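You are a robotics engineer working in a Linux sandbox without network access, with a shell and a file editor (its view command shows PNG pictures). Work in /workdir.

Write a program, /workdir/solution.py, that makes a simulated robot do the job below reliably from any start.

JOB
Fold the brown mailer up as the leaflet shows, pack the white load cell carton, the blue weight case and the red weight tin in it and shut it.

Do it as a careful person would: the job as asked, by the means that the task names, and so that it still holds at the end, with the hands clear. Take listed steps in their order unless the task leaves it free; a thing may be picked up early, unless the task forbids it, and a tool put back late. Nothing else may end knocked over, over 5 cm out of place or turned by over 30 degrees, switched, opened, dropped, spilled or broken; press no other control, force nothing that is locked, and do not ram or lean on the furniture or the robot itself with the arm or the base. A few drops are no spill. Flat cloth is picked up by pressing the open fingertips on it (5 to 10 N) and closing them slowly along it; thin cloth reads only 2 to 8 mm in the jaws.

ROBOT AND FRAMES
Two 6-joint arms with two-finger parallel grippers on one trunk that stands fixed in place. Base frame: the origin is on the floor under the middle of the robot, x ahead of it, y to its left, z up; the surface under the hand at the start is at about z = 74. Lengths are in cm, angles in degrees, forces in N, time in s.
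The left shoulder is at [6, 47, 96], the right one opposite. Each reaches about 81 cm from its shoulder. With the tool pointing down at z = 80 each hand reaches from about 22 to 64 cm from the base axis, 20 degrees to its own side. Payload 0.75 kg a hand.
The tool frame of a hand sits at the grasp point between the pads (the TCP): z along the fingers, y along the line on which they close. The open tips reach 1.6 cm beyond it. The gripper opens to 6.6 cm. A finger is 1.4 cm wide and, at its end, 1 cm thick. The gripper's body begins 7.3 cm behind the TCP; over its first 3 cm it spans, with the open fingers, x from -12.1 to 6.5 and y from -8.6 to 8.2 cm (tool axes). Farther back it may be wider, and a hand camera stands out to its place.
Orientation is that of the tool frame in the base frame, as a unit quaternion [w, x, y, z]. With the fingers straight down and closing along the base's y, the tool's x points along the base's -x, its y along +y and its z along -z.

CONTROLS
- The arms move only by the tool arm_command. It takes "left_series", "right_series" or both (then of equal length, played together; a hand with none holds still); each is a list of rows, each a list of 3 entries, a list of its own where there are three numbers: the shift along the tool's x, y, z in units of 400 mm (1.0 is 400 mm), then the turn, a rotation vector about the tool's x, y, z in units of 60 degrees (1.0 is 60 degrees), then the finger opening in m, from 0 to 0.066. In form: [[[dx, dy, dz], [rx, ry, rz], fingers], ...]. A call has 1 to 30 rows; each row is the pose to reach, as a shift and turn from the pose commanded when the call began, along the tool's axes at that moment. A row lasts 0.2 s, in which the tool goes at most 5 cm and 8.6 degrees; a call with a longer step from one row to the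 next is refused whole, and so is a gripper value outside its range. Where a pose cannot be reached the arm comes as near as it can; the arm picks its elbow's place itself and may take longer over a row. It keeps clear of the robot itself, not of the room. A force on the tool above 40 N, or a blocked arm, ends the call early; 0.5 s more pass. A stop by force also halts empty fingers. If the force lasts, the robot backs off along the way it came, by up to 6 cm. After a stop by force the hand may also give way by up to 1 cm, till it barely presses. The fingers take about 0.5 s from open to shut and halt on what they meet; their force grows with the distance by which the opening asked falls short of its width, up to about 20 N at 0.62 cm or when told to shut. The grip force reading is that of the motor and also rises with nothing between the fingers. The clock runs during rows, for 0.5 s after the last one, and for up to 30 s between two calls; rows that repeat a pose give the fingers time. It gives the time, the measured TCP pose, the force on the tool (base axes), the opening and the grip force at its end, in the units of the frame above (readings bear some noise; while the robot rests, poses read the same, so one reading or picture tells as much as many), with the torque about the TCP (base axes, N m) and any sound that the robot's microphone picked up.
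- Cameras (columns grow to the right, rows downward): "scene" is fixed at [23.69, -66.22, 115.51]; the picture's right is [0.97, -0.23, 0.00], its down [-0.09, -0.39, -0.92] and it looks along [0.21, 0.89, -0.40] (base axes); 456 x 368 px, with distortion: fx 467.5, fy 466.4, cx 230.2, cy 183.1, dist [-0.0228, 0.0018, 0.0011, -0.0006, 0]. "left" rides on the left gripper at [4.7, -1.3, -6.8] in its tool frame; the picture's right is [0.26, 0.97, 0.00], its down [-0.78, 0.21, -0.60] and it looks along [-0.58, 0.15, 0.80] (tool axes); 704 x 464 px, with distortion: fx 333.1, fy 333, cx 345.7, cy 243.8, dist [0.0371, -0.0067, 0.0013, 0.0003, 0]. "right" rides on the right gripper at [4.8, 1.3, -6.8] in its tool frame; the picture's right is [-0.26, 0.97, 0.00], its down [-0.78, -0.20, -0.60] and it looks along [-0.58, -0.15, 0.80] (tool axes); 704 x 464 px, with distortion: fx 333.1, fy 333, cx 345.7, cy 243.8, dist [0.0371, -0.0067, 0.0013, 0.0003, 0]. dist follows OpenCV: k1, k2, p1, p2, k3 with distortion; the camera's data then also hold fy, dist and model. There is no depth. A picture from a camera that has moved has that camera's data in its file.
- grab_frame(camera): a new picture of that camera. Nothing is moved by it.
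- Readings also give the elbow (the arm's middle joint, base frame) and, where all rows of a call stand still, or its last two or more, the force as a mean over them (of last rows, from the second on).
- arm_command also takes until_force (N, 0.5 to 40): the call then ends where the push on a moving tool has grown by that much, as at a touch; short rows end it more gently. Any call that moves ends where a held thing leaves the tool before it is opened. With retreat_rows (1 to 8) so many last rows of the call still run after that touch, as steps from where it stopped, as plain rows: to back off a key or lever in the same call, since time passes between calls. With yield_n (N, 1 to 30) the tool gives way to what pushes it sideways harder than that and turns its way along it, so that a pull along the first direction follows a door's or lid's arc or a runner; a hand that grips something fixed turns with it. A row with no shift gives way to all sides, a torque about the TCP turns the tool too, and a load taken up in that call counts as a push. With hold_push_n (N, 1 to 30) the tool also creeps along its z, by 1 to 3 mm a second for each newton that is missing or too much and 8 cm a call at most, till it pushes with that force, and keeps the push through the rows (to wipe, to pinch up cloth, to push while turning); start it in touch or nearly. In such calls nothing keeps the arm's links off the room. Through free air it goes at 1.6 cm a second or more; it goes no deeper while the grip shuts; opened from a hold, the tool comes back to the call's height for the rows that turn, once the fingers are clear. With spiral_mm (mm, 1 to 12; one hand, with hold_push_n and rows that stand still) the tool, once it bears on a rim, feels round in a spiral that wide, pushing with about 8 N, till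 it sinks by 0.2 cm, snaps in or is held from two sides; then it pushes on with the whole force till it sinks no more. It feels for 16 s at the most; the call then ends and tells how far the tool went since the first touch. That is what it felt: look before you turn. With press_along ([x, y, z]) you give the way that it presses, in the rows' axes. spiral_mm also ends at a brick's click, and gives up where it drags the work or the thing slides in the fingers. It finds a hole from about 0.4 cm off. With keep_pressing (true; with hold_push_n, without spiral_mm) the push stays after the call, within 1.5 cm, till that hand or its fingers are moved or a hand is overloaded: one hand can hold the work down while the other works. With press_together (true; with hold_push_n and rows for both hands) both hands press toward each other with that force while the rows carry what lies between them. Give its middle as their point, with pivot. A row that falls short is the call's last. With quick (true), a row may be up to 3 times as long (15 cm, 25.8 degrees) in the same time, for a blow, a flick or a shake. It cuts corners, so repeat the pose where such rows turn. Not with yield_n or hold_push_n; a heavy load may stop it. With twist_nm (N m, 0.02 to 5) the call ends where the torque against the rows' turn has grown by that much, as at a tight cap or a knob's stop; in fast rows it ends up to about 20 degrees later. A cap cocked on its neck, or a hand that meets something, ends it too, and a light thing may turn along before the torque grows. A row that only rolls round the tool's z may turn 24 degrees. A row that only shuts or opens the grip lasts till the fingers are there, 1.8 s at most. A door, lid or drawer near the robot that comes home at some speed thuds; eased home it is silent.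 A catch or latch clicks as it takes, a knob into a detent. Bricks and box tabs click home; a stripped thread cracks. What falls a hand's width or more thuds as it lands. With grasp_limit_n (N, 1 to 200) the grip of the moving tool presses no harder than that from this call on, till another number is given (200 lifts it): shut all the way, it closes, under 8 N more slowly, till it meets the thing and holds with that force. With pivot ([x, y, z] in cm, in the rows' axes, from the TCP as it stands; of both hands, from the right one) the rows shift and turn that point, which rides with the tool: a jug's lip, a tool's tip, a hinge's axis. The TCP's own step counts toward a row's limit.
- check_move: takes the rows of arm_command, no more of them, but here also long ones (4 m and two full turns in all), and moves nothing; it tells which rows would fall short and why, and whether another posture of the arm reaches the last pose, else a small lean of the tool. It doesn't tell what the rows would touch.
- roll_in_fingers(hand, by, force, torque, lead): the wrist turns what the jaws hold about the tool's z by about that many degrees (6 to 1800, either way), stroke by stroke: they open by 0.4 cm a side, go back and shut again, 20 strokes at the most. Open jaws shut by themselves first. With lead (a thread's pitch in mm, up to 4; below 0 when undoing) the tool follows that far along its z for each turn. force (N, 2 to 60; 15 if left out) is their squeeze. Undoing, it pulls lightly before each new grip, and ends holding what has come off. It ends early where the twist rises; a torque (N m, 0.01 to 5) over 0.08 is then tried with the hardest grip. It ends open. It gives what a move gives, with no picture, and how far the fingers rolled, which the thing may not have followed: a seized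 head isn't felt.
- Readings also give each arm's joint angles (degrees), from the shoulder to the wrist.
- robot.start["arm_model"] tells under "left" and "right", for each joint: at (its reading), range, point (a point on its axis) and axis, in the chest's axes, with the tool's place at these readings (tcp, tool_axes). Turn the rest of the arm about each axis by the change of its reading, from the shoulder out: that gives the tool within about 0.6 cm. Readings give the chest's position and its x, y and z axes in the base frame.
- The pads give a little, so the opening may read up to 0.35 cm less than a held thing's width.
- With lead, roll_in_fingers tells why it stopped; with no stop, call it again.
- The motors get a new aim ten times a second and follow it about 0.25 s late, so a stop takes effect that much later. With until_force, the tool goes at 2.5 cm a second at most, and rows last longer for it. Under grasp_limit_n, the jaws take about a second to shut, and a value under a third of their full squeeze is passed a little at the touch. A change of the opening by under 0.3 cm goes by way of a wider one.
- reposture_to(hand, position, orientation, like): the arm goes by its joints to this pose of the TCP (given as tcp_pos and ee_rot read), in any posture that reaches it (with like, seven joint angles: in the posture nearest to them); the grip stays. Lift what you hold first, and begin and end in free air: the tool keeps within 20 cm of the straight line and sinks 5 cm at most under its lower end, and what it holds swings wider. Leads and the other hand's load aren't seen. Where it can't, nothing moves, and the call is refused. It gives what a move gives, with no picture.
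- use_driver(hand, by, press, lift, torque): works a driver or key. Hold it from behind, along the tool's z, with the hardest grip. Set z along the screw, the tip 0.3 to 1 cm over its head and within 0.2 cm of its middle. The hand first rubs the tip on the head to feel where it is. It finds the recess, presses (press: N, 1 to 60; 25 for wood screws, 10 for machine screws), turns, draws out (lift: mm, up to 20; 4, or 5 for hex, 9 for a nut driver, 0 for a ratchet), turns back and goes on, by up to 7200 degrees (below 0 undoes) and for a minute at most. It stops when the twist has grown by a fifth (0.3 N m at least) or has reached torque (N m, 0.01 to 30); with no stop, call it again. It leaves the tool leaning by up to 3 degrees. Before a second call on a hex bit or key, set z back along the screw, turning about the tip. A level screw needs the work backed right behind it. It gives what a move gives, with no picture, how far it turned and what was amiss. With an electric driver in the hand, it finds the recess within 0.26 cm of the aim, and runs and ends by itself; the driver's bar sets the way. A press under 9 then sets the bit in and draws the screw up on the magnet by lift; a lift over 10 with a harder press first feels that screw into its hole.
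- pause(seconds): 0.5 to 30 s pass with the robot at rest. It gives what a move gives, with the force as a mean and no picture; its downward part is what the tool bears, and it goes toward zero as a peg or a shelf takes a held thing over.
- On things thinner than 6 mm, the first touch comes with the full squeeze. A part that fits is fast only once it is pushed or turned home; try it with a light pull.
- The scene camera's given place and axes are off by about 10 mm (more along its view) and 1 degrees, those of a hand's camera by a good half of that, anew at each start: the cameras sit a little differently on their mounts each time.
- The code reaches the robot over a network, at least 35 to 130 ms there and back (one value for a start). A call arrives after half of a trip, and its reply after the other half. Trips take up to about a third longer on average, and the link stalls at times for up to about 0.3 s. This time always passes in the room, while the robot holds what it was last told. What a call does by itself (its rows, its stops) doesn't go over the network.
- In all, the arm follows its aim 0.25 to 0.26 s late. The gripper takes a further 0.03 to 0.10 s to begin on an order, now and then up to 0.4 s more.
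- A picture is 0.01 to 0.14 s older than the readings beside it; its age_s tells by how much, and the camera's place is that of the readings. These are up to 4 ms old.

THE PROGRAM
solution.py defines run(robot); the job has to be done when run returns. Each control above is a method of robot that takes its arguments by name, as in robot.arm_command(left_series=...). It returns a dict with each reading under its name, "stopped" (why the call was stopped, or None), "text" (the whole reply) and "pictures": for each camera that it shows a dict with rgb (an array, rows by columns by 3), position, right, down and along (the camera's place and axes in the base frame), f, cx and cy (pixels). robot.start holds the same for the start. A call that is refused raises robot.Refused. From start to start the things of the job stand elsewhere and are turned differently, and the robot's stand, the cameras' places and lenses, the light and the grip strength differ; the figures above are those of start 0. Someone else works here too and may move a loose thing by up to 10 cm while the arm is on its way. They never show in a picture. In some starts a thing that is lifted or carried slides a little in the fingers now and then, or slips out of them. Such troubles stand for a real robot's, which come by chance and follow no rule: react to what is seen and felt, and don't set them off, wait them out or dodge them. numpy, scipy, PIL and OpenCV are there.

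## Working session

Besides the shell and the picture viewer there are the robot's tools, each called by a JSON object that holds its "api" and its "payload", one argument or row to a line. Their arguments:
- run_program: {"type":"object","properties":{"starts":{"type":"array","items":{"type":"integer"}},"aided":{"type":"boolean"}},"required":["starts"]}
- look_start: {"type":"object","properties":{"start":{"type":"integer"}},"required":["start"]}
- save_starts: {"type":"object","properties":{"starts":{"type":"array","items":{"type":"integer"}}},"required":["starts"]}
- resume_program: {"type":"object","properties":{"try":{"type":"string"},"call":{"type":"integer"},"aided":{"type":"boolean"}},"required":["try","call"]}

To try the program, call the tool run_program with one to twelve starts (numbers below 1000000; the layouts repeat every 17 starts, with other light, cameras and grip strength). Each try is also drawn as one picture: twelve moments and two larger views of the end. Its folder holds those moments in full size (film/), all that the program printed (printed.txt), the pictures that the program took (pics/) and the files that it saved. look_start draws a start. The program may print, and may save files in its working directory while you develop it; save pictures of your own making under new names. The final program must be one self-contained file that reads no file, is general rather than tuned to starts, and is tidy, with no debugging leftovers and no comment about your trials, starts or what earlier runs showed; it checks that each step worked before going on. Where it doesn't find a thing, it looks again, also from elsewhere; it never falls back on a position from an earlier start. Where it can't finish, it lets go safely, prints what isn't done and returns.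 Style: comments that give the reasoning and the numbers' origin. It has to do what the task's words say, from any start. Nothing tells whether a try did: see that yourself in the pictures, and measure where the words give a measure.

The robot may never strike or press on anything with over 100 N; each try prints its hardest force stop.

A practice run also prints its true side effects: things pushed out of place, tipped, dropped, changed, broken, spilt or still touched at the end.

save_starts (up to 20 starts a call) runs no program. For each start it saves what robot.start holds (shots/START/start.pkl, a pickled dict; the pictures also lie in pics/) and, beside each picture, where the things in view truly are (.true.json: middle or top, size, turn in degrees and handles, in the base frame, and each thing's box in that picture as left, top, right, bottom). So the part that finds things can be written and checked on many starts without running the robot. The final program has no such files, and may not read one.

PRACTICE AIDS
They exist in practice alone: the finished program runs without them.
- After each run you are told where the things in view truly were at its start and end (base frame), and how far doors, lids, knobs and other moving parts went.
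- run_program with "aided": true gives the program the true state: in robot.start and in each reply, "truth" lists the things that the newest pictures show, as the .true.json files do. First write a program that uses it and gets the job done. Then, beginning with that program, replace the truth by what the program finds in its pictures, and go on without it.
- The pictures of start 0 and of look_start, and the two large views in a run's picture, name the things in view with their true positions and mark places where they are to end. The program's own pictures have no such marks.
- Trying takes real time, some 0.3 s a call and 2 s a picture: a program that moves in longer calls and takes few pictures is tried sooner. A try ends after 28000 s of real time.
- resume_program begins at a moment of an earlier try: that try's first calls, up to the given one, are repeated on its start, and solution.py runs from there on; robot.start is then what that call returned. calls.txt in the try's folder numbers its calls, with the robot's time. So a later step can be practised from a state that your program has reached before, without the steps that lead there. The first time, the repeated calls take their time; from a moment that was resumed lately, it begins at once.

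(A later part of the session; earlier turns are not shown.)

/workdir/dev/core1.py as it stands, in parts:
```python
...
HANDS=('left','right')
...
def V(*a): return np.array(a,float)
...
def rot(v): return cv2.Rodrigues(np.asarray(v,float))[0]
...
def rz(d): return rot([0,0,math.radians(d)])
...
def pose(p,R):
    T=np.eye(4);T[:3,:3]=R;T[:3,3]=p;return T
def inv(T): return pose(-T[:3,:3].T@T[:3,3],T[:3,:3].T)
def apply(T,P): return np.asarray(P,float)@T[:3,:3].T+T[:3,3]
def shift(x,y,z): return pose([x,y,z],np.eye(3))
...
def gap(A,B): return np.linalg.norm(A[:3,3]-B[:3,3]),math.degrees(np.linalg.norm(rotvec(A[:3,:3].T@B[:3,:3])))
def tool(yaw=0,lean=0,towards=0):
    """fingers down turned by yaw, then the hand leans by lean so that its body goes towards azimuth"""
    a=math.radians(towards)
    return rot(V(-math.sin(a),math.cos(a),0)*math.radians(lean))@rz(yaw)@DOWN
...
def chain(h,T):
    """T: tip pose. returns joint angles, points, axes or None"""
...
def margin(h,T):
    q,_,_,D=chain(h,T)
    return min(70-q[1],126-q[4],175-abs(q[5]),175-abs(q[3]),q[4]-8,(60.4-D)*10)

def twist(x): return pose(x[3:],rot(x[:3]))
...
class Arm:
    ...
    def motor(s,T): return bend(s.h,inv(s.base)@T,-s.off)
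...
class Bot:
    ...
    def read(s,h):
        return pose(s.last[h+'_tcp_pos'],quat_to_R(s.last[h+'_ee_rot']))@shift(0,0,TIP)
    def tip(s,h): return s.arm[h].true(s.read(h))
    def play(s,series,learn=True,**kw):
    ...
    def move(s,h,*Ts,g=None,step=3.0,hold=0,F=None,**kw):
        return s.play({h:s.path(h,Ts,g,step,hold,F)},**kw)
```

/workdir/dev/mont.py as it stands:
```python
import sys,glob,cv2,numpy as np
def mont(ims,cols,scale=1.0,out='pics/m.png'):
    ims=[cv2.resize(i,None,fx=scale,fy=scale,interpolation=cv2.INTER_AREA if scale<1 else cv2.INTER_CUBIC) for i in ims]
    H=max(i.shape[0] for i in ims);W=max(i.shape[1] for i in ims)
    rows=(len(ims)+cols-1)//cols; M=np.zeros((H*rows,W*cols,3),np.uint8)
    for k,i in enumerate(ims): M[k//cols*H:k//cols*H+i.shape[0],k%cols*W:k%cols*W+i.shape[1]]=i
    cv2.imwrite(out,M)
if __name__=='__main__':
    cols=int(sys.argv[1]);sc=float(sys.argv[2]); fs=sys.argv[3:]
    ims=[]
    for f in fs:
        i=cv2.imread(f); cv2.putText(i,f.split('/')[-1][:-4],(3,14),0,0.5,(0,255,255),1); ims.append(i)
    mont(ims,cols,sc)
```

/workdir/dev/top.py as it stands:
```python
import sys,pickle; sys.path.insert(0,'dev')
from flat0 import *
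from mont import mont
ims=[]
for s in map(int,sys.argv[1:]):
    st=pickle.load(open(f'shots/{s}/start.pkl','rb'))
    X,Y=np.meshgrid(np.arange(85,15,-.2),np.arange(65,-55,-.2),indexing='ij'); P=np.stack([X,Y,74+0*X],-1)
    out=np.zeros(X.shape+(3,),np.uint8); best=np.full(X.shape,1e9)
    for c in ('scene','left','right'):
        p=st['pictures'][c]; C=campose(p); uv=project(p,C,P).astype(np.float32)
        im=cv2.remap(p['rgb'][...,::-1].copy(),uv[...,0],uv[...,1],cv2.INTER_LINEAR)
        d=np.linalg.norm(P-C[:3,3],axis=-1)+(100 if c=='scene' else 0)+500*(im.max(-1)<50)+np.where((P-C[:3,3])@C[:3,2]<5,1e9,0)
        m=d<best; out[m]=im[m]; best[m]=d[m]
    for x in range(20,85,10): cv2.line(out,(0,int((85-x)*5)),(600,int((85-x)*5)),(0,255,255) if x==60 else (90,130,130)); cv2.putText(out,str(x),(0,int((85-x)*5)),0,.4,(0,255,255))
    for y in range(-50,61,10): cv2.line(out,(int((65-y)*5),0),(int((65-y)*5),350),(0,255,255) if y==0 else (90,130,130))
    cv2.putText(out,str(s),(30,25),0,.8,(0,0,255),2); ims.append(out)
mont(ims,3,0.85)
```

View /workdir/pics/m.png

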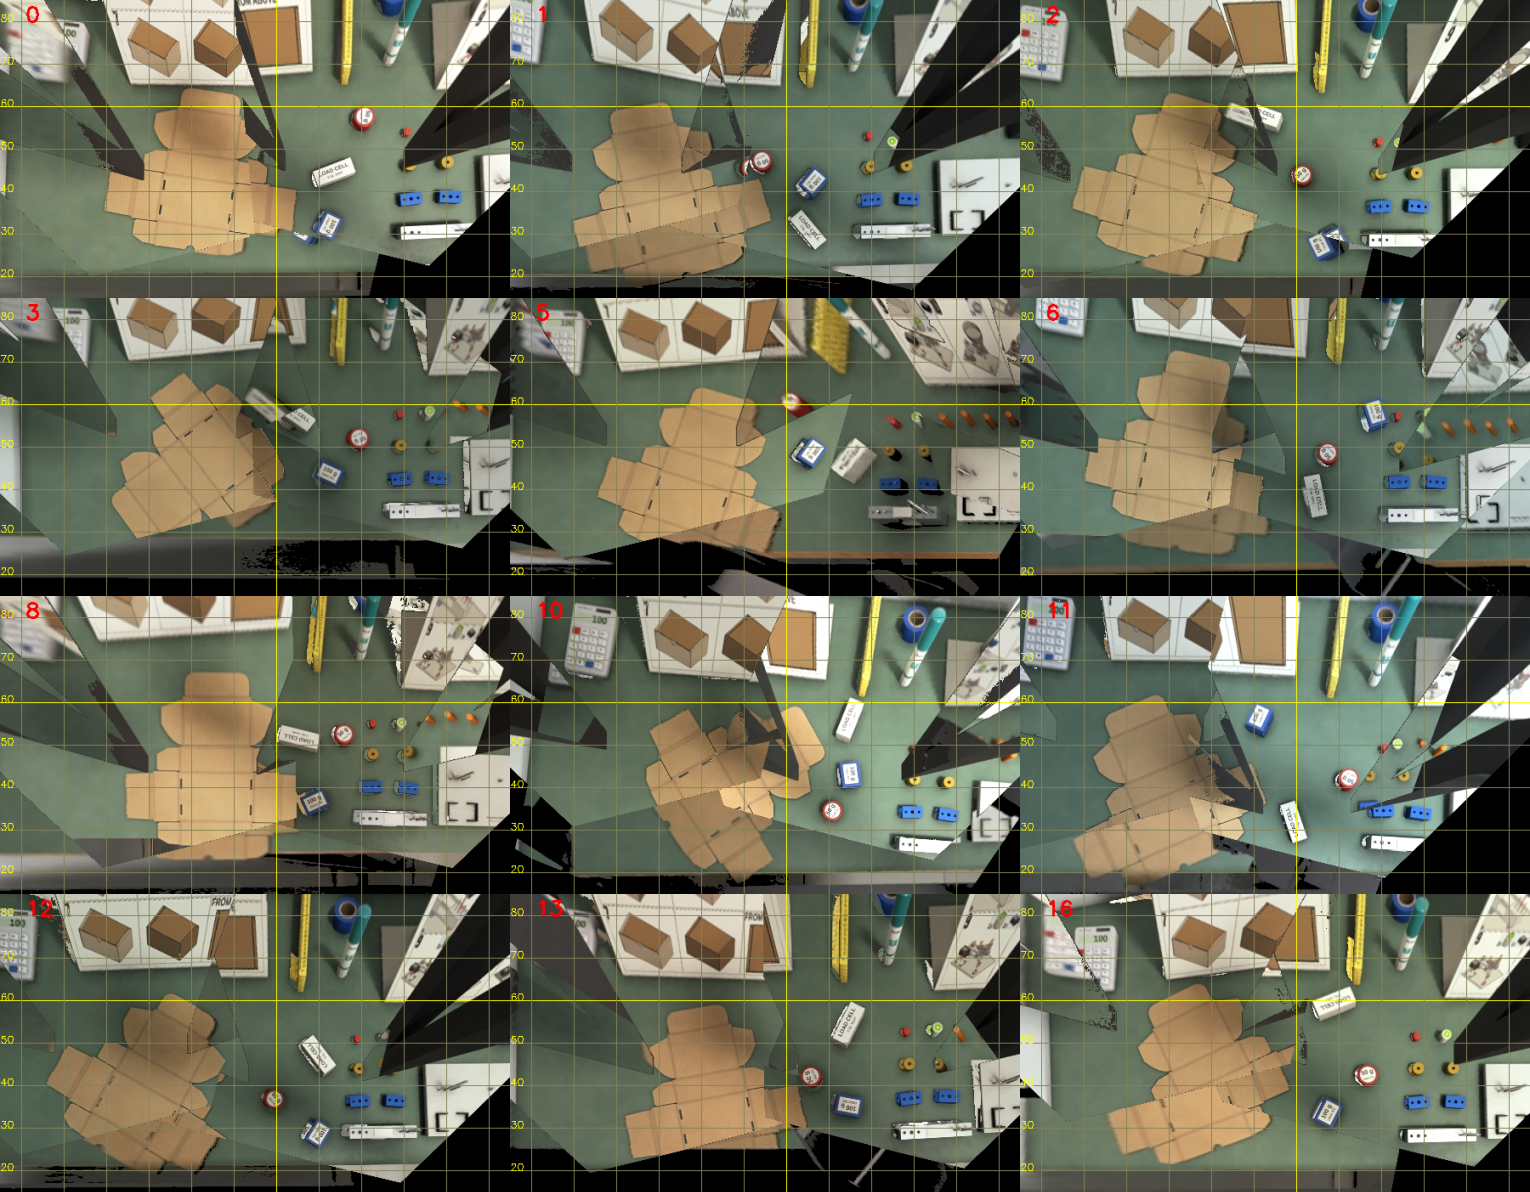

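```bash
cd /workdir
cat > dev/geo.py <<'EOF'
CARD=0.3
def _both(half): return half+[(x,-y) for x,y in half[::-1]]
def _panels():
    ear=[(5.9,8.5),(5.9,13.2),(6.3,13.65),(9.6,13.65),(11.0,11.05),(11.15,8.5)]
    P={'base':(None,(0,0),(1,0),_both([(-5.65,8.82),(5.65,8.82)])),
       'front':('base',(-5.65,0),(-1,0),_both([(-5.65,8.5),(-11.35,8.5),(-11.35,1.05),(-10.6,0.75)])),
       'back':('base',(5.65,0),(1,0),_both([(5.65,8.5),(11.42,8.5)])),
       'lid':('back',(11.42,0),(1,0),_both([(11.42,7.7),(22.35,7.7)])),
       'tuck':('lid',(22.35,0),(1,0),_both([(22.35,7.25),(25.3,7.25),(26.2,7.07),(26.93,6.58),(27.42,5.85),(27.6,4.95)]))}
    for n,s in (('L',1),('R',-1)):
        side={'fear':('front',8.5,[(-x,y) for x,y in ear]),'bear':('back',8.5,ear),
              'outer':('base',8.82,[(-5.78,8.82),(-5.78,14.65),(5.78,14.65),(5.78,8.82)]),
              'top':(n+'outer',14.65,[(-5.35,14.65),(-5.35,15.3),(5.35,15.3),(5.35,14.65)]),
              'inner':(n+'top',15.3,[(-5.35,15.3),(-5.05,20.78),(5.05,20.78),(5.35,15.3)]),
              'wing':('lid',7.7,[(11.7,7.7),(11.75,8.35),(12.1,9.1),(12.7,10.05),(14.2,11.3),(16.25,12.55),(20,12.55),(21.75,7.7)])}
        for k,(par,y,poly) in side.items(): P[n+k]=(par,(0,s*y),(0,s),[(a,s*b) for a,b in poly])
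    return {k:(par,V(*h,CARD/2),np.cross(V(*n,0),V(0,0,1)),np.array(poly,float)) for k,(par,h,n,poly) in P.items()}
PANELS=_panels()
def frames(ang):
    F={}
    for k,(par,h,axis,_) in PANELS.items():
        R=rot(axis*math.radians(ang.get(k,0))); F[k]=(F[par] if par else np.eye(4))@pose(h-R@h,R)
    return F
def spot(ang,k,x,y,z=CARD/2): return apply(frames(ang)[k],V(x,y,z))
EOF
cat > dev/clr.py <<'EOF'
exec(open('/workdir/dev/core1.py').read()); exec(open('/workdir/dev/geo.py').read())
np.set_printoptions(suppress=True,linewidth=170,precision=1)
from scipy.spatial import cKDTree
def boxpts(x0,x1,y0,y1,d0,d1,sp=1.0):
    g=[np.linspace(a,b,int(abs(b-a)/sp)+2) for a,b in((x0,x1),(y0,y1),(-d0,-d1))]
    G=np.stack(np.meshgrid(*g,indexing='ij'),-1); m=np.ones(G.shape[:3],bool); m[1:-1,1:-1,1:-1]=False
    return G[m]
_c={}
def gripper(g):
    if g in _c: return _c[g]
    parts={}
    f=[]
    for d in np.arange(0,8.6,0.5):
        o=max(0.9,np.interp(d,[0,2,4,6,8.5],[.1,1,1.9,2.5,2.7])); w=np.interp(d,[0,.5,7,8.5],[.7,.7,2.8,2.3])
        for s in(1,-1):
            for y in np.linspace(0,o,3):
                for x in np.linspace(-w,w,5): f.append((x,s*(g/2+y),-d))
    f=np.array(f); parts['tip']=f[f[:,2]>-1.2]; parts['finger']=f[f[:,2]<=-1.2]
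    parts['rail']=boxpts(-2.8,2.8,-7.8,7.8,8.6,12)
    parts['d405']=np.r_[boxpts(-11.5,-7,-2.3,2.3,10.5,15.3),boxpts(-7,-3,-1.5,1.5,12,14.5)]
    parts['cam']=np.r_[boxpts(4.6,6.6,-2.3,2.3,8.6,11),boxpts(3,4.6,-1.5,1.5,9.5,10.4)]
    parts['wrist']=boxpts(-3.5,3.5,-3.5,3.5,12,25,1.5)
    _c[g]=parts; return parts
def polydist(P,poly):
    a=poly[None];b=np.roll(poly,-1,0)[None];p=P[:,None,:2];e=b-a
    t=np.clip(((p-a)*e).sum(-1)/(e*e).sum(-1),0,1); d=np.linalg.norm(p-a-t[...,None]*e,axis=-1).min(1)
    cr=((a[...,1]>p[...,1])!=(b[...,1]>p[...,1]))&(p[...,0]<a[...,0]+(p[...,1]-a[...,1])*e[...,0]/(e[...,1]+1e-12))
    d[cr.sum(1)%2==1]=0
    return np.hypot(d,P[:,2]-CARD/2)-CARD/2
MW=pose([36,8,74],np.eye(3))
def clear(h,T,g,ang,other=None,M=MW,skip=(),top=4,txt=True):
    """T in M frame"""
    out=[]; F=frames(ang); parts=dict(gripper(g)); 
    q,Pj,_,D=chain(h,M@T); E=apply(inv(M),Pj[2]); Wr=apply(inv(M),Pj[3])
    for n,P in parts.items():
        P=apply(T,P); Pw=apply(M,P)
        if n not in('tip','finger'):
            out.append((P[:,2].min(),n,'table'))
            out.append((np.hypot(np.maximum(Pw[:,0]-18,0),np.maximum(Pw[:,2]-83,0)).min(),n,'stand'))
            out.append((np.hypot(np.maximum(Pw[:,1]+16,0),np.maximum(Pw[:,2]-79.2,0)).min(),n,'kit'))
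        for k,(_,_,_,poly) in PANELS.items():
            if (n,k) in skip or k in skip or (n in('tip','finger') and F[k][2,2]>0.999 and F[k][2,3]<.1): continue
            out.append((polydist(apply(inv(F[k]),P),poly).min(),n,k))
        if other is not None:
            To,go=other; out.append((cKDTree(apply(To,np.concatenate(list(gripper(go).values())))).query(P)[0].min(),n,'hand'))
    out.sort()
    if not txt: return out,margin(h,M@T)
    return f"reach {margin(h,M@T):4.0f} q {q.round()} "+' '.join(f'{a}/{b} {d:.1f}' for d,a,b in out[:top])
EOF
cat > dev/exp2.py <<'EOF'
import pickle,base64
np.set_printoptions(suppress=True,linewidth=170,precision=2)
CAL={'left':([0.48,-0.1,-0.64-0.25,-1.23,2.44,-0.71],[-0.21,0.14,-0.29,0.53,-0.11,-0.08-0.2]),'right':([0.54,0.63,-0.71-0.12,-1.22,-1.33,1.99],[0.46,-0.11,-0.46,-0.54,0.17,0.27])}
NAMES={'front wall':'front','back wall':'back','lid':'lid','tuck flap':'tuck'}
for _n,_s in(('L','left'),('R','right')):
    NAMES.update({_s+' '+a:_n+b for a,b in(('front ear','fear'),('back ear','bear'),('outer wall','outer'),('wall top','top'),('inner wall','inner'),('lid wing','wing'))})
def nat(lean,towards,spin=0): return tool(towards+180+spin,lean,towards)
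class Count:
    def __init__(s,r,n): s.r=r; s.n=n; s.start=r.start
    def __getattr__(s,k):
        def f(**kw): s.n+=1; return getattr(s.r,k)(**kw)
        return f
class Exp(Bot):
    def __init__(s,robot):
        st=pickle.loads(base64.b64decode(STATE)) if STATE else {}
        super().__init__(Count(robot,st.pop('n',0))); s.M=np.eye(4); s.tilt=0; s.ang={}; s.things={}; s.log=[]
        for h in HANDS:
            dq,bb=CAL[h]; s.arm[h].off=V(*dq); s.arm[h].base=shift(35,0,74)@twist(np.r_[np.radians(bb[:3]),bb[3:]])@shift(-35,0,-74); s.aim[h]=s.tip(h)
        for h,d in st.pop('arms',{}).items(): s.arm[h].__dict__.update(d)
        s.upd(robot.start); s.M0=s.M.copy(); s.__dict__.update(st)
    def ckpt(s,name):
        s.upd(s.last)
        pickle.dump(dict(n=s.r.n,cmd=s.cmd,aim=s.aim,grip=s.grip,M0=s.M0,ang=s.ang,things=s.things,arms={h:s.arm[h].__dict__ for h in HANDS}),open(f'ck_{name}.pkl','wb')); print('CKPT',name,s.r.n)
    def upd(s,r):
        for t in r.get('truth') or []:
            s.things[t['name']]=t
            if t['name']=='brown mailer': s.M=pose([*t['centre'][:2],74],rz(t['yaw']+90)); s.tilt=t['tilt']
            elif 'now' in t and t['name'][13:] in NAMES: s.ang[NAMES[t['name'][13:]]]=t['now']
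        s.seen={NAMES.get(t['name'][13:]) for t in r.get('truth') or []}
    def sync(s): s.upd(s.last); s.M0=s.M.copy()
    def at(s,h): return inv(s.M0)@s.tip(h)
    def say(s,label,h,keys=None):
        r=s.last; s.upd(r); D=inv(s.M0)@s.M
        print(f"{r['time_s']:4.0f} {label:7s}",h[0],s.at(h)[:3,3].round(1),'e',(s.M0[:3,:3].T@(s.tip(h)-s.aim[h])[:3,3]).round(1),'F',np.round(r[h+'_force']).astype(int),'g',round(r[h+'_gripper_width'],1),'M',D[:2,3].round(1),round(math.degrees(math.atan2(D[1,0],D[0,0]))),s.tilt,' '.join(f"{k}{'=' if k in s.seen else '~'}{v:.0f}" for k,v in s.ang.items() if (abs(v)>1 if keys is None else k in keys.split())))
    def shot(s,c):
        r=s.r.grab_frame(camera=c); s.log.append((c,r['pictures'][c],{k:v for k,v in s.last.items() if k!='pictures'},r.get('truth')))
        s.last['truth']=r.get('truth'); s.upd(r)
    def wait(s,t):
        while t>0: s.last=s.r.pause(seconds=min(30,t)); t-=30
    def W(s,h,p,R):
        T=s.M0@pose(p,R); X=s.arm[h].motor(T)
        if margin(h,X)<0: print('   margin',h,p,chain(h,X)[0],chain(h,X)[3])
        return T
    def go(s,h,p,R,**kw): return s.move(h,s.W(h,p,R),**kw)
    def via(s,h,pts,**kw): return s.move(h,*[s.W(h,p,R) for p,R in pts],**kw)
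    def settle(s,h,tol=0.12):
        for _ in range(3):
            if gap(s.tip(h),s.aim[h])[0]<tol: break
            s.move(h,s.aim[h],hold=1)
    def hold(s,h,p,R,f=12,g=0,z=0.3):
        low=min((R@V(x,y,0))[2] for x in(-.7,.7) for y in(-.9-g/2,.9+g/2))
        s.go(h,[*p,z-low+5],R,g=g); s.go(h,[*p,z-low+0.8],R,hold=1)
        s.go(h,[*p,z-low],R,step=0.3,hold=2,F=V(0,0,-f),learn=False); s.say('hold',h,'')
    def up(s,h,d=6,**kw): s.move(h,shift(0,0,d)@s.aim[h],step=1.5,**kw)
    def save(s): pickle.dump(s.log,open('log.pkl','wb'))
EOF
cat > dev/mk.sh <<'EOF'
#!/bin/bash
# usage: mk.sh [ckpt.pkl] < script
cd /workdir
{ cat dev/core1.py dev/geo.py; if [ -n "$1" ]; then echo "STATE='$(base64 -w0 $1)'"; else echo "STATE=''"; fi; cat dev/exp2.py; [ -f dev/steps.py ] && cat dev/steps.py; cat; } > solution.py
python -c "import ast;ast.parse(open('solution.py').read())"
[ -n "$1" ] && python -c "import pickle,numpy;print('resume at',pickle.load(open('$1','rb'))['n'])"
true
EOF
chmod +x dev/mk.sh
dev/mk.sh <<'EOF'
def run(robot):
    b=Exp(robot); b.shot('left')
    R=tool(0)
    b.hold('left',[0,0],R,f=8,g=6.6)
    goal=pose([36,8,74],np.eye(3))@inv(b.M0)@b.aim['left']
    b.move('left',goal,step=0.5,F=V(0,0,-8),learn=False,hold=2); b.say('drag','left')
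    b.up('left',8); b.shot('left'); b.sync(); print(b.M0)
    b.go('left',[14,16,12],tool(0))
    b.hold('right',[-2,-2],nat(40,-115))
    b.ckpt('held')
EOF
```

```text
(no output)
```

{"api": "run_program", "payload": {
  "starts": [4],
  "aided": true
}}

```text
start 4: the program ran to its end; ended at 18 s after 11 calls; force stops 0; side effects: order box is still touched; picture: runs/013_start4/film.png
truly, at the start (base frame, cm): brown mailer middle [34.8, 8.3, 74.1], turned -77.0 degrees; white load cell carton middle [52.6, -9.3, 74.8], turned 161.0 degrees; brown mailer inside top [35.2, 8.4, 74.3], turned -77.0 degrees; blue weight case middle [61.7, -8.8, 74.8], turned 97.0 degrees; red weight tin middle [54.4, -17.0, 74.8], turned -71.0 degrees; brown mailer left back ear middle [40.5, 20.9, 74.1], turned to 0.0 degrees (shut 90.0, open 0.0); brown mailer left outer wall middle [32.1, 19.8, 74.1], turned to -0.0 degrees (shut 90.0, open 0.0); brown mailer left wall top middle [31.4, 22.9, 74.1], turned to 0.0 degrees (shut 90.0, open 0.0); brown mailer back wall middle [43.1, 10.3, 74.1], turned to -0.0 degrees (shut 90.0, open 0.0); brown mailer left inner wall middle [30.6, 26.0, 74.1], turned to 0.0 degrees (shut 90.0, open 0.0); brown mailer left lid wing middle [49.1, 21.8, 74.1], turned to 0.0 degrees (shut 90.0, open 0.0); blue spacer middle [36.5, -29.0, 74.6], turned -86.0 degrees; brown mailer left front ear middle [24.1, 17.1, 74.1], turned to -0.0 degrees (shut 90.0, open 0.0); thumb nut middle [44.0, -29.0, 74.7], turned 0.0 degrees; brown mailer lid middle [51.3, 12.2, 74.1], turned to -0.0 degrees (shut 90.0, open 0.0); brown mailer right inner wall middle [38.9, -9.4, 74.1], turned to 0.0 degrees (shut 90.0, open 0.0)
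truly, at the end (base frame, cm): brown mailer middle [35.0, 8.0, 74.1], turned -77.0 degrees; white load cell carton middle [52.6, -9.3, 74.8], turned 161.0 degrees; brown mailer inside top [35.4, 8.1, 74.3], turned -77.0 degrees; blue weight case middle [61.7, -8.8, 74.8], turned 97.0 degrees; red weight tin middle [54.4, -17.0, 74.8], turned -71.0 degrees; brown mailer front wall middle [26.7, 6.1, 74.2], turned to 0.1 degrees (shut 90.0, open 0.0); brown mailer right outer wall middle [37.7, -3.4, 74.2], turned to 0.2 degrees (shut 90.0, open 0.0); brown mailer right front ear middle [29.3, -4.6, 74.2], turned to 0.0 degrees (shut 90.0, open 0.0); brown mailer back wall middle [43.4, 9.9, 74.2], turned to 0.0 degrees (shut 90.0, open 0.0); brown mailer right wall top middle [38.4, -6.6, 74.2], turned to -0.0 degrees (shut 90.0, open 0.0); brown mailer right back ear middle [45.7, -0.8, 74.2], turned to 0.0 degrees (shut 90.0, open 0.0); brown mailer right inner wall middle [39.1, -9.7, 74.2], turned to -0.0 degrees (shut 90.0, open 0.0); brown mailer left outer wall middle [32.3, 19.4, 74.2], turned to 0.1 degrees (shut 90.0, open 0.0); brown mailer left lid wing middle [49.4, 21.4, 74.2], turned to -0.0 degrees (shut 90.0, open 0.0); brown mailer left front ear middle [24.3, 16.8, 74.2], turned to 0.0 degrees (shut 90.0, open 0.0); brown mailer left back ear middle [40.7, 20.6, 74.2], turned to 0.0 degrees (shut 90.0, open 0.0)
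truly, parts that move: brown mailer left back ear turns from 90 (shut) to 0 (open) degrees: 0 at the start, 0 to 0 on the way, 0 at the end; brown mailer left outer wall turns from 90 (shut) to 0 (open) degrees: -0 at the start, -0 to 0.1 on the way, 0.1 at the end; brown mailer left wall top turns from 90 (shut) to 0 (open) degrees: 0 at the start, 0 to 0 on the way, 0 at the end; brown mailer back wall turns from 90 (shut) to 0 (open) degrees: -0 at the start, -0 to -0 on the way, 0 at the end; brown mailer left inner wall turns from 90 (shut) to 0 (open) degrees: 0 at the start, 0 to 0 on the way, 0 at the end; brown mailer left lid wing turns from 90 (shut) to 0 (open) degrees: 0 at the start, 0 to 0 on the way, -0 at the end; brown mailer left front ear turns from 90 (shut) to 0 (open) degrees: -0 at the start, -0 to -0 on the way, 0 at the end; brown mailer lid turns from 90 (shut) to 0 (open) degrees: -0 at the start, -0 to -0 on the way, 0 at the end
   5 hold    l [-0.1  0.2  0.4] e [-0.1  0.2  0.1] F [-4  5 18] g 6.5 M [0. 0.] 0 0 
   8 drag    l [ 1.  -0.4  0.3] e [-0.1  0.2  0. ] F [-7  8 17] g 6.5 M [ 0.1 -0.3] 0 0 
[[ 0.97 -0.22  0.   35.  ]
 [ 0.22  0.97  0.    7.9 ]
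 [ 0.    0.    1.   74.  ]
 [ 0.    0.    0.    1.  ]]
  18 hold    r [-2.1 -2.1  0.8] e [-0.1 -0.1  0. ] F [-2 -6 20] g 0.0 M [0.  0.1] 0 0 
CKPT held 11
```

```bash
cd /workdir; dev/mk.sh <<'EOF'
def run(robot):
    b=Exp(robot); b.shot('left')
    def drag(D,f,label):
        b.move('left',b.M0@D@inv(b.M0)@b.aim['left'],step=0.5,F=V(0,0,-f),learn=False,hold=2); b.say(label,'left')
    def about(p,a): return shift(*p,0)@pose([0,0,0],rz(a))@shift(-p[0],-p[1],0)
    b.hold('left',[0,0],tool(0),f=6,g=6.6)
    drag(shift(0,3,0),6,'y+3'); drag(shift(2,0,0),6,'x+2')
    b.up('left',4); b.sync()
    b.hold('left',[0,18],tool(90),f=6,g=6.6)
    drag(about((0,18),10),6,'rot10'); drag(about((0,18),-10),6,'rot-10')
    b.up('left',4); b.sync()
    b.hold('left',[8.5,11],tool(45),f=6,g=3.5)
    drag(about((8.5,11),10),6,'rot10'); drag(about((8.5,11),-10),6,'rot-10')
    b.up('left',4); b.sync()
    b.hold('left',[-4.3,20.1],tool(0),f=3,g=0)
    drag(shift(3,0,0),3,'tow x3'); drag(shift(3,0,0),3,'tow x3')
    b.up('left',4); b.sync()
EOF
```

```text
(no output)
```

{"api": "run_program", "payload": {
  "starts": [4],
  "aided": true
}}

```text
start 4: the program ran to its end; ended at 44 s after 25 calls; force stops 0; side effects: none; picture: runs/014_start4/film.png
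truly, at the start (base frame, cm): brown mailer middle [34.8, 8.3, 74.1], turned -77.0 degrees; white load cell carton middle [52.6, -9.3, 74.8], turned 161.0 degrees; brown mailer inside top [35.2, 8.4, 74.3], turned -77.0 degrees; blue weight case middle [61.7, -8.8, 74.8], turned 97.0 degrees; red weight tin middle [54.4, -17.0, 74.8], turned -71.0 degrees; brown mailer left back ear middle [40.5, 20.9, 74.1], turned to 0.0 degrees (shut 90.0, open 0.0); brown mailer left outer wall middle [32.1, 19.8, 74.1], turned to -0.0 degrees (shut 90.0, open 0.0); brown mailer left wall top middle [31.4, 22.9, 74.1], turned to 0.0 degrees (shut 90.0, open 0.0); brown mailer back wall middle [43.1, 10.3, 74.1], turned to -0.0 degrees (shut 90.0, open 0.0); brown mailer left inner wall middle [30.6, 26.0, 74.1], turned to 0.0 degrees (shut 90.0, open 0.0); brown mailer left lid wing middle [49.1, 21.8, 74.1], turned to 0.0 degrees (shut 90.0, open 0.0); blue spacer middle [36.5, -29.0, 74.6], turned -86.0 degrees; brown mailer left front ear middle [24.1, 17.1, 74.1], turned to -0.0 degrees (shut 90.0, open 0.0); thumb nut middle [44.0, -29.0, 74.7], turned 0.0 degrees; brown mailer lid middle [51.3, 12.2, 74.1], turned to -0.0 degrees (shut 90.0, open 0.0); brown mailer right inner wall middle [38.9, -9.4, 74.1], turned to 0.0 degrees (shut 90.0, open 0.0)
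truly, at the end (base frame, cm): brown mailer middle [37.0, 9.5, 74.2], turned -85.0 degrees; white load cell carton middle [52.6, -9.3, 74.8], turned 161.0 degrees; brown mailer inside top [37.4, 9.5, 74.3], turned -85.0 degrees; blue weight case middle [61.7, -8.8, 74.8], turned 97.0 degrees; red weight tin middle [54.4, -17.0, 74.8], turned -71.0 degrees; brown mailer left inner wall middle [35.4, 27.5, 74.2], turned to 0.0 degrees (shut 90.0, open 0.0); brown mailer left wall top middle [35.7, 24.4, 74.2], turned to -0.0 degrees (shut 90.0, open 0.0); brown mailer left outer wall middle [36.0, 21.2, 74.2], turned to 0.0 degrees (shut 90.0, open 0.0); brown mailer left front ear middle [27.7, 19.6, 74.2], turned to 0.0 degrees (shut 90.0, open 0.0); brown mailer left back ear middle [44.4, 21.1, 74.2], turned to 0.0 degrees (shut 90.0, open 0.0); brown mailer front wall middle [28.5, 8.7, 74.2], turned to 0.1 degrees (shut 90.0, open 0.0); brown mailer left lid wing middle [53.1, 20.7, 74.2], turned to 0.1 degrees (shut 90.0, open 0.0); brown mailer back wall middle [45.6, 10.2, 74.2], turned to -0.0 degrees (shut 90.0, open 0.0); blue spacer middle [36.5, -29.0, 74.6], turned -86.0 degrees; brown mailer lid middle [53.9, 10.9, 74.1], turned to 0.0 degrees (shut 90.0, open 0.0); thumb nut middle [44.0, -29.0, 74.7], turned 0.0 degrees
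truly, parts that move: brown mailer left back ear turns from 90 (shut) to 0 (open) degrees: 0 at the start, 0 to 0 on the way, 0 at the end; brown mailer left outer wall turns from 90 (shut) to 0 (open) degrees: -0 at the start, -0.1 to -0 on the way, 0 at the end; brown mailer left wall top turns from 90 (shut) to 0 (open) degrees: 0 at the start, -0.1 to 0 on the way, -0 at the end; brown mailer back wall turns from 90 (shut) to 0 (open) degrees: -0 at the start, -0 to -0 on the way, -0 at the end; brown mailer left inner wall turns from 90 (shut) to 0 (open) degrees: 0 at the start, 0 to 0.2 on the way, 0 at the end; brown mailer left lid wing turns from 90 (shut) to 0 (open) degrees: 0 at the start, 0 to 0.1 on the way, 0.1 at the end; brown mailer left front ear turns from 90 (shut) to 0 (open) degrees: -0 at the start, -0 to -0 on the way, 0 at the end; brown mailer lid turns from 90 (shut) to 0 (open) degrees: -0 at the start, -0 to 0.1 on the way, 0 at the end
   5 hold    l [-0.1  0.2  0.4] e [-0.1  0.2  0.1] F [-4  5 14] g 6.5 M [0. 0.] 0 0 
   8 y+3     l [-0.3  2.7  0.3] e [-0.3 -0.3  0. ] F [ 4 -7  0] g 6.6 M [-0.1  1.6] -1 0 
   9 x+2     l [0.7 2.3 0.3] e [-1.3 -0.7  0. ] F [-9  5 12] g 6.6 M [0.7 1.2] -1 0 
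  17 hold    l [-0.2 18.3  0.2] e [-0.2  0.3 -0.1] F [-4  2 15] g 6.5 M [0. 0.] 0 0 
  19 rot10   l [-0.2 17.8  0.2] e [-0.2 -0.2 -0.1] F [-1  0 10] g 6.6 M [0. 0.] 0 0 
  21 rot-10  l [-0.1 18.1  0.2] e [-0.1  0.1 -0.1] F [-6  4 20] g 6.5 M [0. 0.] 0 0 
  27 hold    l [ 8.4 11.2  0.3] e [-0.1  0.2 -0. ] F [-4  2 15] g 3.4 M [0. 0.] 0 0 
  29 rot10   l [ 8.2 10.9  0.3] e [-0.3 -0.1 -0. ] F [-4  1 15] g 3.5 M [0. 0.] 0 0 
  31 rot-10  l [ 8.5 11.1  0.3] e [-0.   0.1 -0. ] F [-5  5 15] g 3.5 M [0. 0.] 0 0 
  38 hold    l [-4.5 20.3  0.2] e [-0.2  0.2 -0.1] F [0 0 6] g 0.0 M [0. 0.] 0 0 
  40 tow x3  l [-1.5 20.2  0.2] e [-0.2  0.1 -0.1] F [-4  3  3] g 0.0 M [ 0.8 -0.4] -3 0 
  42 tow x3  l [ 1.1 20.   0.2] e [-0.6 -0.1 -0.1] F [-6  1  8] g 0.0 M [ 1.7 -0.7] -7 0
```

```bash
cd /workdir
dev/mk.sh <<'EOF'
def run(robot):
    b=Exp(robot); b.shot('left')
    def tow(p,d,f,label):
        R=tool(0); b.sync()
        b.go('left',[*p,4],R,g=0); b.go('left',[*p,0.5],R,hold=1)
        b.move('left',b.aim['left'],hold=4,learn=False,hold_push_n=f); b.say('press','left')
        b.go('left',[p[0]+d[0],p[1]+d[1],0.5],R,step=0.6,hold=1,learn=False,hold_push_n=f); b.say(label,'left')
        print('   cmd-read',b.cmd['left'][:3,3]-b.read('left')[:3,3])
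        b.up('left',4,learn=False);print('   cmd-read',b.cmd['left'][:3,3]-b.read('left')[:3,3])
    tow((-4.3,20.1),(7,0),2,'tow')
    b.sync(); print(b.M0[:2]); d=apply(inv(b.M0),V(36,8,74))[:2]
    tow((0,0),d,3,'shift')
    b.up('left',4); b.shot('left'); b.sync(); print(b.M0[:2])
    b.go('left',[14,16,12],tool(0))
    b.hold('right',[-2,-2],nat(40,-115))
    b.ckpt('held')
EOF
```

```text
(no output)
```

{"api": "run_program", "payload": {
  "starts": [4],
  "aided": true
}}

```text
start 4: the program ran to its end; ended at 27 s after 17 calls; force stops 0; side effects: order box is still touched; picture: runs/015_start4/film.png
truly, at the start (base frame, cm): brown mailer middle [34.8, 8.3, 74.1], turned -77.0 degrees; white load cell carton middle [52.6, -9.3, 74.8], turned 161.0 degrees; brown mailer inside top [35.2, 8.4, 74.3], turned -77.0 degrees; blue weight case middle [61.7, -8.8, 74.8], turned 97.0 degrees; red weight tin middle [54.4, -17.0, 74.8], turned -71.0 degrees; brown mailer left back ear middle [40.5, 20.9, 74.1], turned to 0.0 degrees (shut 90.0, open 0.0); brown mailer left outer wall middle [32.1, 19.8, 74.1], turned to -0.0 degrees (shut 90.0, open 0.0); brown mailer left wall top middle [31.4, 22.9, 74.1], turned to 0.0 degrees (shut 90.0, open 0.0); brown mailer back wall middle [43.1, 10.3, 74.1], turned to -0.0 degrees (shut 90.0, open 0.0); brown mailer left inner wall middle [30.6, 26.0, 74.1], turned to 0.0 degrees (shut 90.0, open 0.0); brown mailer left lid wing middle [49.1, 21.8, 74.1], turned to 0.0 degrees (shut 90.0, open 0.0); blue spacer middle [36.5, -29.0, 74.6], turned -86.0 degrees; brown mailer left front ear middle [24.1, 17.1, 74.1], turned to -0.0 degrees (shut 90.0, open 0.0); thumb nut middle [44.0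, -29.0, 74.7], turned 0.0 degrees; brown mailer lid middle [51.3, 12.2, 74.1], turned to -0.0 degrees (shut 90.0, open 0.0); brown mailer right inner wall middle [38.9, -9.4, 74.1], turned to 0.0 degrees (shut 90.0, open 0.0)
truly, at the end (base frame, cm): brown mailer middle [36.3, 8.1, 74.1], turned -82.0 degrees; white load cell carton middle [52.6, -9.3, 74.8], turned 161.0 degrees; brown mailer inside top [36.7, 8.2, 74.3], turned -82.0 degrees; blue weight case middle [61.7, -8.8, 74.8], turned 97.0 degrees; red weight tin middle [54.4, -17.0, 74.8], turned -71.0 degrees; brown mailer front wall middle [27.9, 7.0, 74.1], turned to 0.0 degrees (shut 90.0, open 0.0); brown mailer right outer wall middle [37.9, -3.5, 74.1], turned to 0.0 degrees (shut 90.0, open 0.0); brown mailer right front ear middle [29.5, -3.9, 74.2], turned to 0.0 degrees (shut 90.0, open 0.0); brown mailer back wall middle [44.8, 9.3, 74.2], turned to 0.1 degrees (shut 90.0, open 0.0); brown mailer right wall top middle [38.3, -6.7, 74.2], turned to -0.0 degrees (shut 90.0, open 0.0); brown mailer right back ear middle [46.1, -1.7, 74.2], turned to 0.0 degrees (shut 90.0, open 0.0); brown mailer right inner wall middle [38.8, -9.9, 74.2], turned to -0.0 degrees (shut 90.0, open 0.0); brown mailer left outer wall middle [34.7, 19.7, 74.1], turned to 0.0 degrees (shut 90.0, open 0.0); brown mailer left back ear middle [43.2, 20.1, 74.2], turned to 0.0 degrees (shut 90.0, open 0.0); brown mailer left lid wing middle [51.9, 20.1, 74.2], turned to 0.0 degrees (shut 90.0, open 0.0); brown mailer left front ear middle [26.5, 17.9, 74.2], turned to 0.0 degrees (shut 90.0, open 0.0)
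truly, parts that move: brown mailer left back ear turns from 90 (shut) to 0 (open) degrees: 0 at the start, 0 to 0 on the way, 0 at the end; brown mailer left outer wall turns from 90 (shut) to 0 (open) degrees: -0 at the start, -0 to -0 on the way, 0 at the end; brown mailer left wall top turns from 90 (shut) to 0 (open) degrees: 0 at the start, 0 to 0 on the way, -0 at the end; brown mailer back wall turns from 90 (shut) to 0 (open) degrees: -0 at the start, -0 to 0.1 on the way, 0.1 at the end; brown mailer left inner wall turns from 90 (shut) to 0 (open) degrees: 0 at the start, 0 to 0 on the way, 0 at the end; brown mailer left lid wing turns from 90 (shut) to 0 (open) degrees: 0 at the start, 0 to 0 on the way, 0 at the end; brown mailer left front ear turns from 90 (shut) to 0 (open) degrees: -0 at the start, -0 to -0 on the way, 0 at the end; brown mailer lid turns from 90 (shut) to 0 (open) degrees: -0 at the start, -0 to -0 on the way, 0 at the end
   6 press   l [-4.3 20.2  0.2] e [-0.   0.1 -0.3] F [0 1 3] g 0.0 M [0. 0.] 0 0 
   9 tow     l [ 2.3 19.9  0.2] e [-0.4 -0.2 -0.3] F [-5  1  5] g 0.0 M [ 1.4 -0.3] -5 0 
   cmd-read [ 0.15  0.33 -0.19]
   cmd-read [ 0.39 -0.1   0.59]
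[[ 0.99 -0.14  0.   36.2 ]
 [ 0.14  0.99  0.    8.3 ]]
  15 press   l [-0.1  0.1  0.4] e [-0.1  0.1 -0.1] F [-2  3  5] g 0.0 M [ 0.1 -0.2] 0 0 
  16 shift   l [ 0.1 -0.3  0.3] e [ 0.3 -0.  -0.2] F [-4  6  4] g 0.0 M [ 0.1 -0.2] 0 0 
   cmd-read [-0.25 -0.22 -0.11]
   cmd-read [ 0.12 -0.62  1.58]
[[ 0.99 -0.14  0.   36.3 ]
 [ 0.14  0.99  0.    8.1 ]]
  27 hold    r [-2.  -2.2  0.8] e [ 0.  -0.2  0. ] F [-2 -7 19] g 0.0 M [0. 0.] 0 0 
CKPT held 17
```

```bash
cd /workdir; cat > dev/steps.py <<'EOF'
def padpose(b,h,p,R,g,s=1):
    "pose with the lower edge of the pad of finger s (tool y sign) at p"
    return b.W(h,V(*p)-R@V(0,s*g/2,0),R)
EOF
dev/mk.sh runs/015_start4/ck_held.pkl <<'EOF'
def run(robot):
    b=Exp(robot); h='left'; K='Lwing lid back tuck'
    def P(y,z,l,g=6.6,x=18.1): return padpose(b,h,(x,y,z),tool(0,l,90),g)
    b.move(h,P(13.6,4,6),g=6.6); b.shot('left'); b.move(h,P(13.6,0.8,6),hold=1); b.say('pre',h,K)
    b.move(h,P(13.6,0.1,6),P(12.15,0.1,6),step=0.3,learn=False); b.say('in',h,K)
    def arc(a0,a1,r0,r1,l0,l1):
        Ts=[]
        for s in np.linspace(0,1,5)[1:]:
            a=math.radians(a0+(a1-a0)*s); r=r0+(r1-r0)*s
            Ts.append(P(7.7+r*math.cos(a),0.1+r*math.sin(a),l0+(l1-l0)*s))
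        b.move(h,*Ts,step=0.6,learn=False); b.say('arc %d'%a1,h,K)
    arc(0,15,4.45,4.45,6,10); arc(15,30,4.45,4.45,10,20); arc(30,50,4.45,4.3,20,40)
    arc(50,50,4.3,2.3,40,40)
    b.shot('scene')
    y,z=7.7+2.3*math.cos(.873),.1+2.3*math.sin(.873)
    rows=[(P(y,z,40,g),g,None) for g in np.linspace(6.6,0,12)]
    b.play({h:rows+rows[-1:]*3},learn=False); b.say('shut',h,K); b.shot('scene'); b.shot('right')
    b.ckpt('wing')
EOF
```

```text
resume at 17
```

{"api": "resume_program", "payload": {
  "try": "runs/015_start4",
  "call": 17,
  "aided": true
}}

```text
start 4: the program ran to its end; ended at 43 s after 12 calls; force stops 0; side effects: order box is still touched; picture: runs/016_start4/film.png
truly, at the start (base frame, cm): brown mailer middle [34.8, 8.3, 74.1], turned -77.0 degrees; white load cell carton middle [52.6, -9.3, 74.8], turned 161.0 degrees; brown mailer inside top [35.2, 8.4, 74.3], turned -77.0 degrees; blue weight case middle [61.7, -8.8, 74.8], turned 97.0 degrees; red weight tin middle [54.4, -17.0, 74.8], turned -71.0 degrees; brown mailer left back ear middle [40.5, 20.9, 74.1], turned to 0.0 degrees (shut 90.0, open 0.0); brown mailer left outer wall middle [32.1, 19.8, 74.1], turned to -0.0 degrees (shut 90.0, open 0.0); brown mailer left wall top middle [31.4, 22.9, 74.1], turned to 0.0 degrees (shut 90.0, open 0.0); brown mailer back wall middle [43.1, 10.3, 74.1], turned to -0.0 degrees (shut 90.0, open 0.0); brown mailer left inner wall middle [30.6, 26.0, 74.1], turned to 0.0 degrees (shut 90.0, open 0.0); brown mailer left lid wing middle [49.1, 21.8, 74.1], turned to 0.0 degrees (shut 90.0, open 0.0); blue spacer middle [36.5, -29.0, 74.6], turned -86.0 degrees; brown mailer left front ear middle [24.1,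 17.1, 74.1], turned to -0.0 degrees (shut 90.0, open 0.0); thumb nut middle [44.0, -29.0, 74.7], turned 0.0 degrees; brown mailer lid middle [51.3, 12.2, 74.1], turned to -0.0 degrees (shut 90.0, open 0.0); brown mailer right inner wall middle [38.9, -9.4, 74.1], turned to 0.0 degrees (shut 90.0, open 0.0)
truly, at the end (base frame, cm): brown mailer middle [36.3, 8.0, 74.1], turned -82.0 degrees; white load cell carton middle [52.6, -9.3, 74.8], turned 161.0 degrees; blue weight case middle [61.7, -8.8, 74.8], turned 97.0 degrees; red weight tin middle [54.4, -17.0, 74.8], turned -71.0 degrees; brown mailer left lid wing middle [51.7, 20.2, 74.2], turned to 0.1 degrees (shut 90.0, open 0.0); brown mailer front wall middle [27.9, 6.8, 74.2], turned to 0.1 degrees (shut 90.0, open 0.0); brown mailer right outer wall middle [38.0, -3.6, 74.1], turned to 0.0 degrees (shut 90.0, open 0.0); brown mailer right front ear middle [29.6, -4.0, 74.2], turned to 0.0 degrees (shut 90.0, open 0.0); brown mailer lid middle [53.1, 10.5, 74.2], turned to -0.0 degrees (shut 90.0, open 0.0); brown mailer back wall middle [44.8, 9.3, 74.1], turned to 0.0 degrees (shut 90.0, open 0.0); brown mailer right wall top middle [38.5, -6.8, 74.2], turned to -0.0 degrees (shut 90.0, open 0.0); brown mailer tuck flap middle [61.0, 11.7, 74.2], turned to 0.0 degrees (shut 90.0, open 0.0); brown mailer right back ear middle [46.2, -1.6, 74.2], turned to 0.0 degrees (shut 90.0, open 0.0); brown mailer left outer wall middle [34.6, 19.7, 74.2], turned to 0.1 degrees (shut 90.0, open 0.0); brown mailer right inner wall middle [38.9, -9.9, 74.2], turned to -0.0 degrees (shut 90.0, open 0.0); brown mailer left front ear middle [26.4, 17.7, 74.2], turned to 0.0 degrees (shut 90.0, open 0.0)
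truly, parts that move: brown mailer left back ear turns from 90 (shut) to 0 (open) degrees: 0 at the start, 0 to 0 on the way, 0 at the end; brown mailer left outer wall turns from 90 (shut) to 0 (open) degrees: -0 at the start, -0 to 0.1 on the way, 0.1 at the end; brown mailer left wall top turns from 90 (shut) to 0 (open) degrees: 0 at the start, 0 to 0 on the way, -0 at the end; brown mailer back wall turns from 90 (shut) to 0 (open) degrees: -0 at the start, -0 to -0 on the way, 0 at the end; brown mailer left inner wall turns from 90 (shut) to 0 (open) degrees: 0 at the start, 0 to 0 on the way, 0 at the end; brown mailer left lid wing turns from 90 (shut) to 0 (open) degrees: 0 at the start, 0 to 0.1 on the way, 0.1 at the end; brown mailer left front ear turns from 90 (shut) to 0 (open) degrees: -0 at the start, -0 to -0 on the way, 0 at the end; brown mailer lid turns from 90 (shut) to 0 (open) degrees: -0 at the start, -0 to -0 on the way, -0 at the end
  30 pre     l [18.1  9.9  1. ] e [-0.  -0.4 -0.2] F [1 0 3] g 6.6 M [-0.  -0.1] 0 0 back=0 Lwing=0 lid=-0 tuck=-0
  32 in      l [18.4  9.6  0.5] e [0.3 0.7 0. ] F [-12   7   6] g 6.6 M [-0.  -0.1] 0 0 back=0 Lwing=0 lid=-0 tuck=-0
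  33 arc 15  l [18.1  8.7  1.6] e [ 0.  -0.  -0.2] F [ 9 -4 -4] g 6.6 M [-0.  -0.1] 0 0 back=0 Lwing=0 lid=-0 tuck=-0
  35 arc 30  l [18.2  8.5  3.3] e [ 0.1  0.  -0.1] F [ 8 -3 -5] g 6.6 M [-0.  -0.1] 0 0 back=0 Lwing=0 lid=-0 tuck=-0
  37 arc 50  l [17.9  7.8  5.4] e [-0.2 -0.1 -0.1] F [ 6 -2 -4] g 6.6 M [-0.  -0.1] 0 0 back=0 Lwing=0 lid=-0 tuck=0
  39 arc 50  l [18.1  6.7  3.9] e [-0.   0.1 -0.1] F [-6  2  3] g 6.6 M [-0.  -0.1] 0 0 back=0 Lwing=0 lid=-0 tuck=0
  42 shut    l [18.   8.8  1.7] e [-0.1 -0.4 -0.2] F [-3  0  2] g 0.0 M [-0.  -0.1] 0 0 back=0 Lwing=0 lid=-0 tuck=0
CKPT wing 29
```

```bash
cd /workdir; dev/mk.sh runs/015_start4/ck_held.pkl <<'EOF'
def run(robot):
    b=Exp(robot); h='left'
    b.up('right',10); b.shot('left')
    def edge():
        b.upd(b.last); c=b.things['brown mailer left inner wall']['centre']; return apply(inv(b.M0),V(*c))[1]+2.74
    b.go(h,[0.5,23,5],tool(0),g=0); b.shot('left')
    def probe(label,R,g,off,z):
        e=edge()
        b.go(h,[0.5,e+1.0+off,2],R,g=g); b.go(h,[0.5,e+1.0+off,z+.3],R,hold=1); b.go(h,[0.5,e+0.8+off,z],R,hold=1,step=.3)
        b.go(h,[0.5,e-0.9+off,z],R,step=0.3,hold=2,learn=False)
        p=b.at(h)[:3,3]; print(label,'z %.2f'%p[2],'moved %.2f'%(e-edge()),'face at %.2f'%(edge()-p[1]),'g',b.last['left_gripper_width'],np.round(b.last['left_force']))
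        b.go(h,[0.5,e+off,z+2],R,step=1)
    for z in (0.15,0.3,0.45): probe('closed',tool(0),0,0.9,z)
    for z in (0.15,0.3): probe('xside',tool(90),0,0.7,z)
    for z in (0.1,0.25): probe('pad',tool(0,5,90),6.6,-3.3,z+.29)
    probe('open outer',tool(0),6.6,4.2,.15)
    probe('closed180',tool(179),0,0.9,.15)
EOF
```

```text
resume at 17
```

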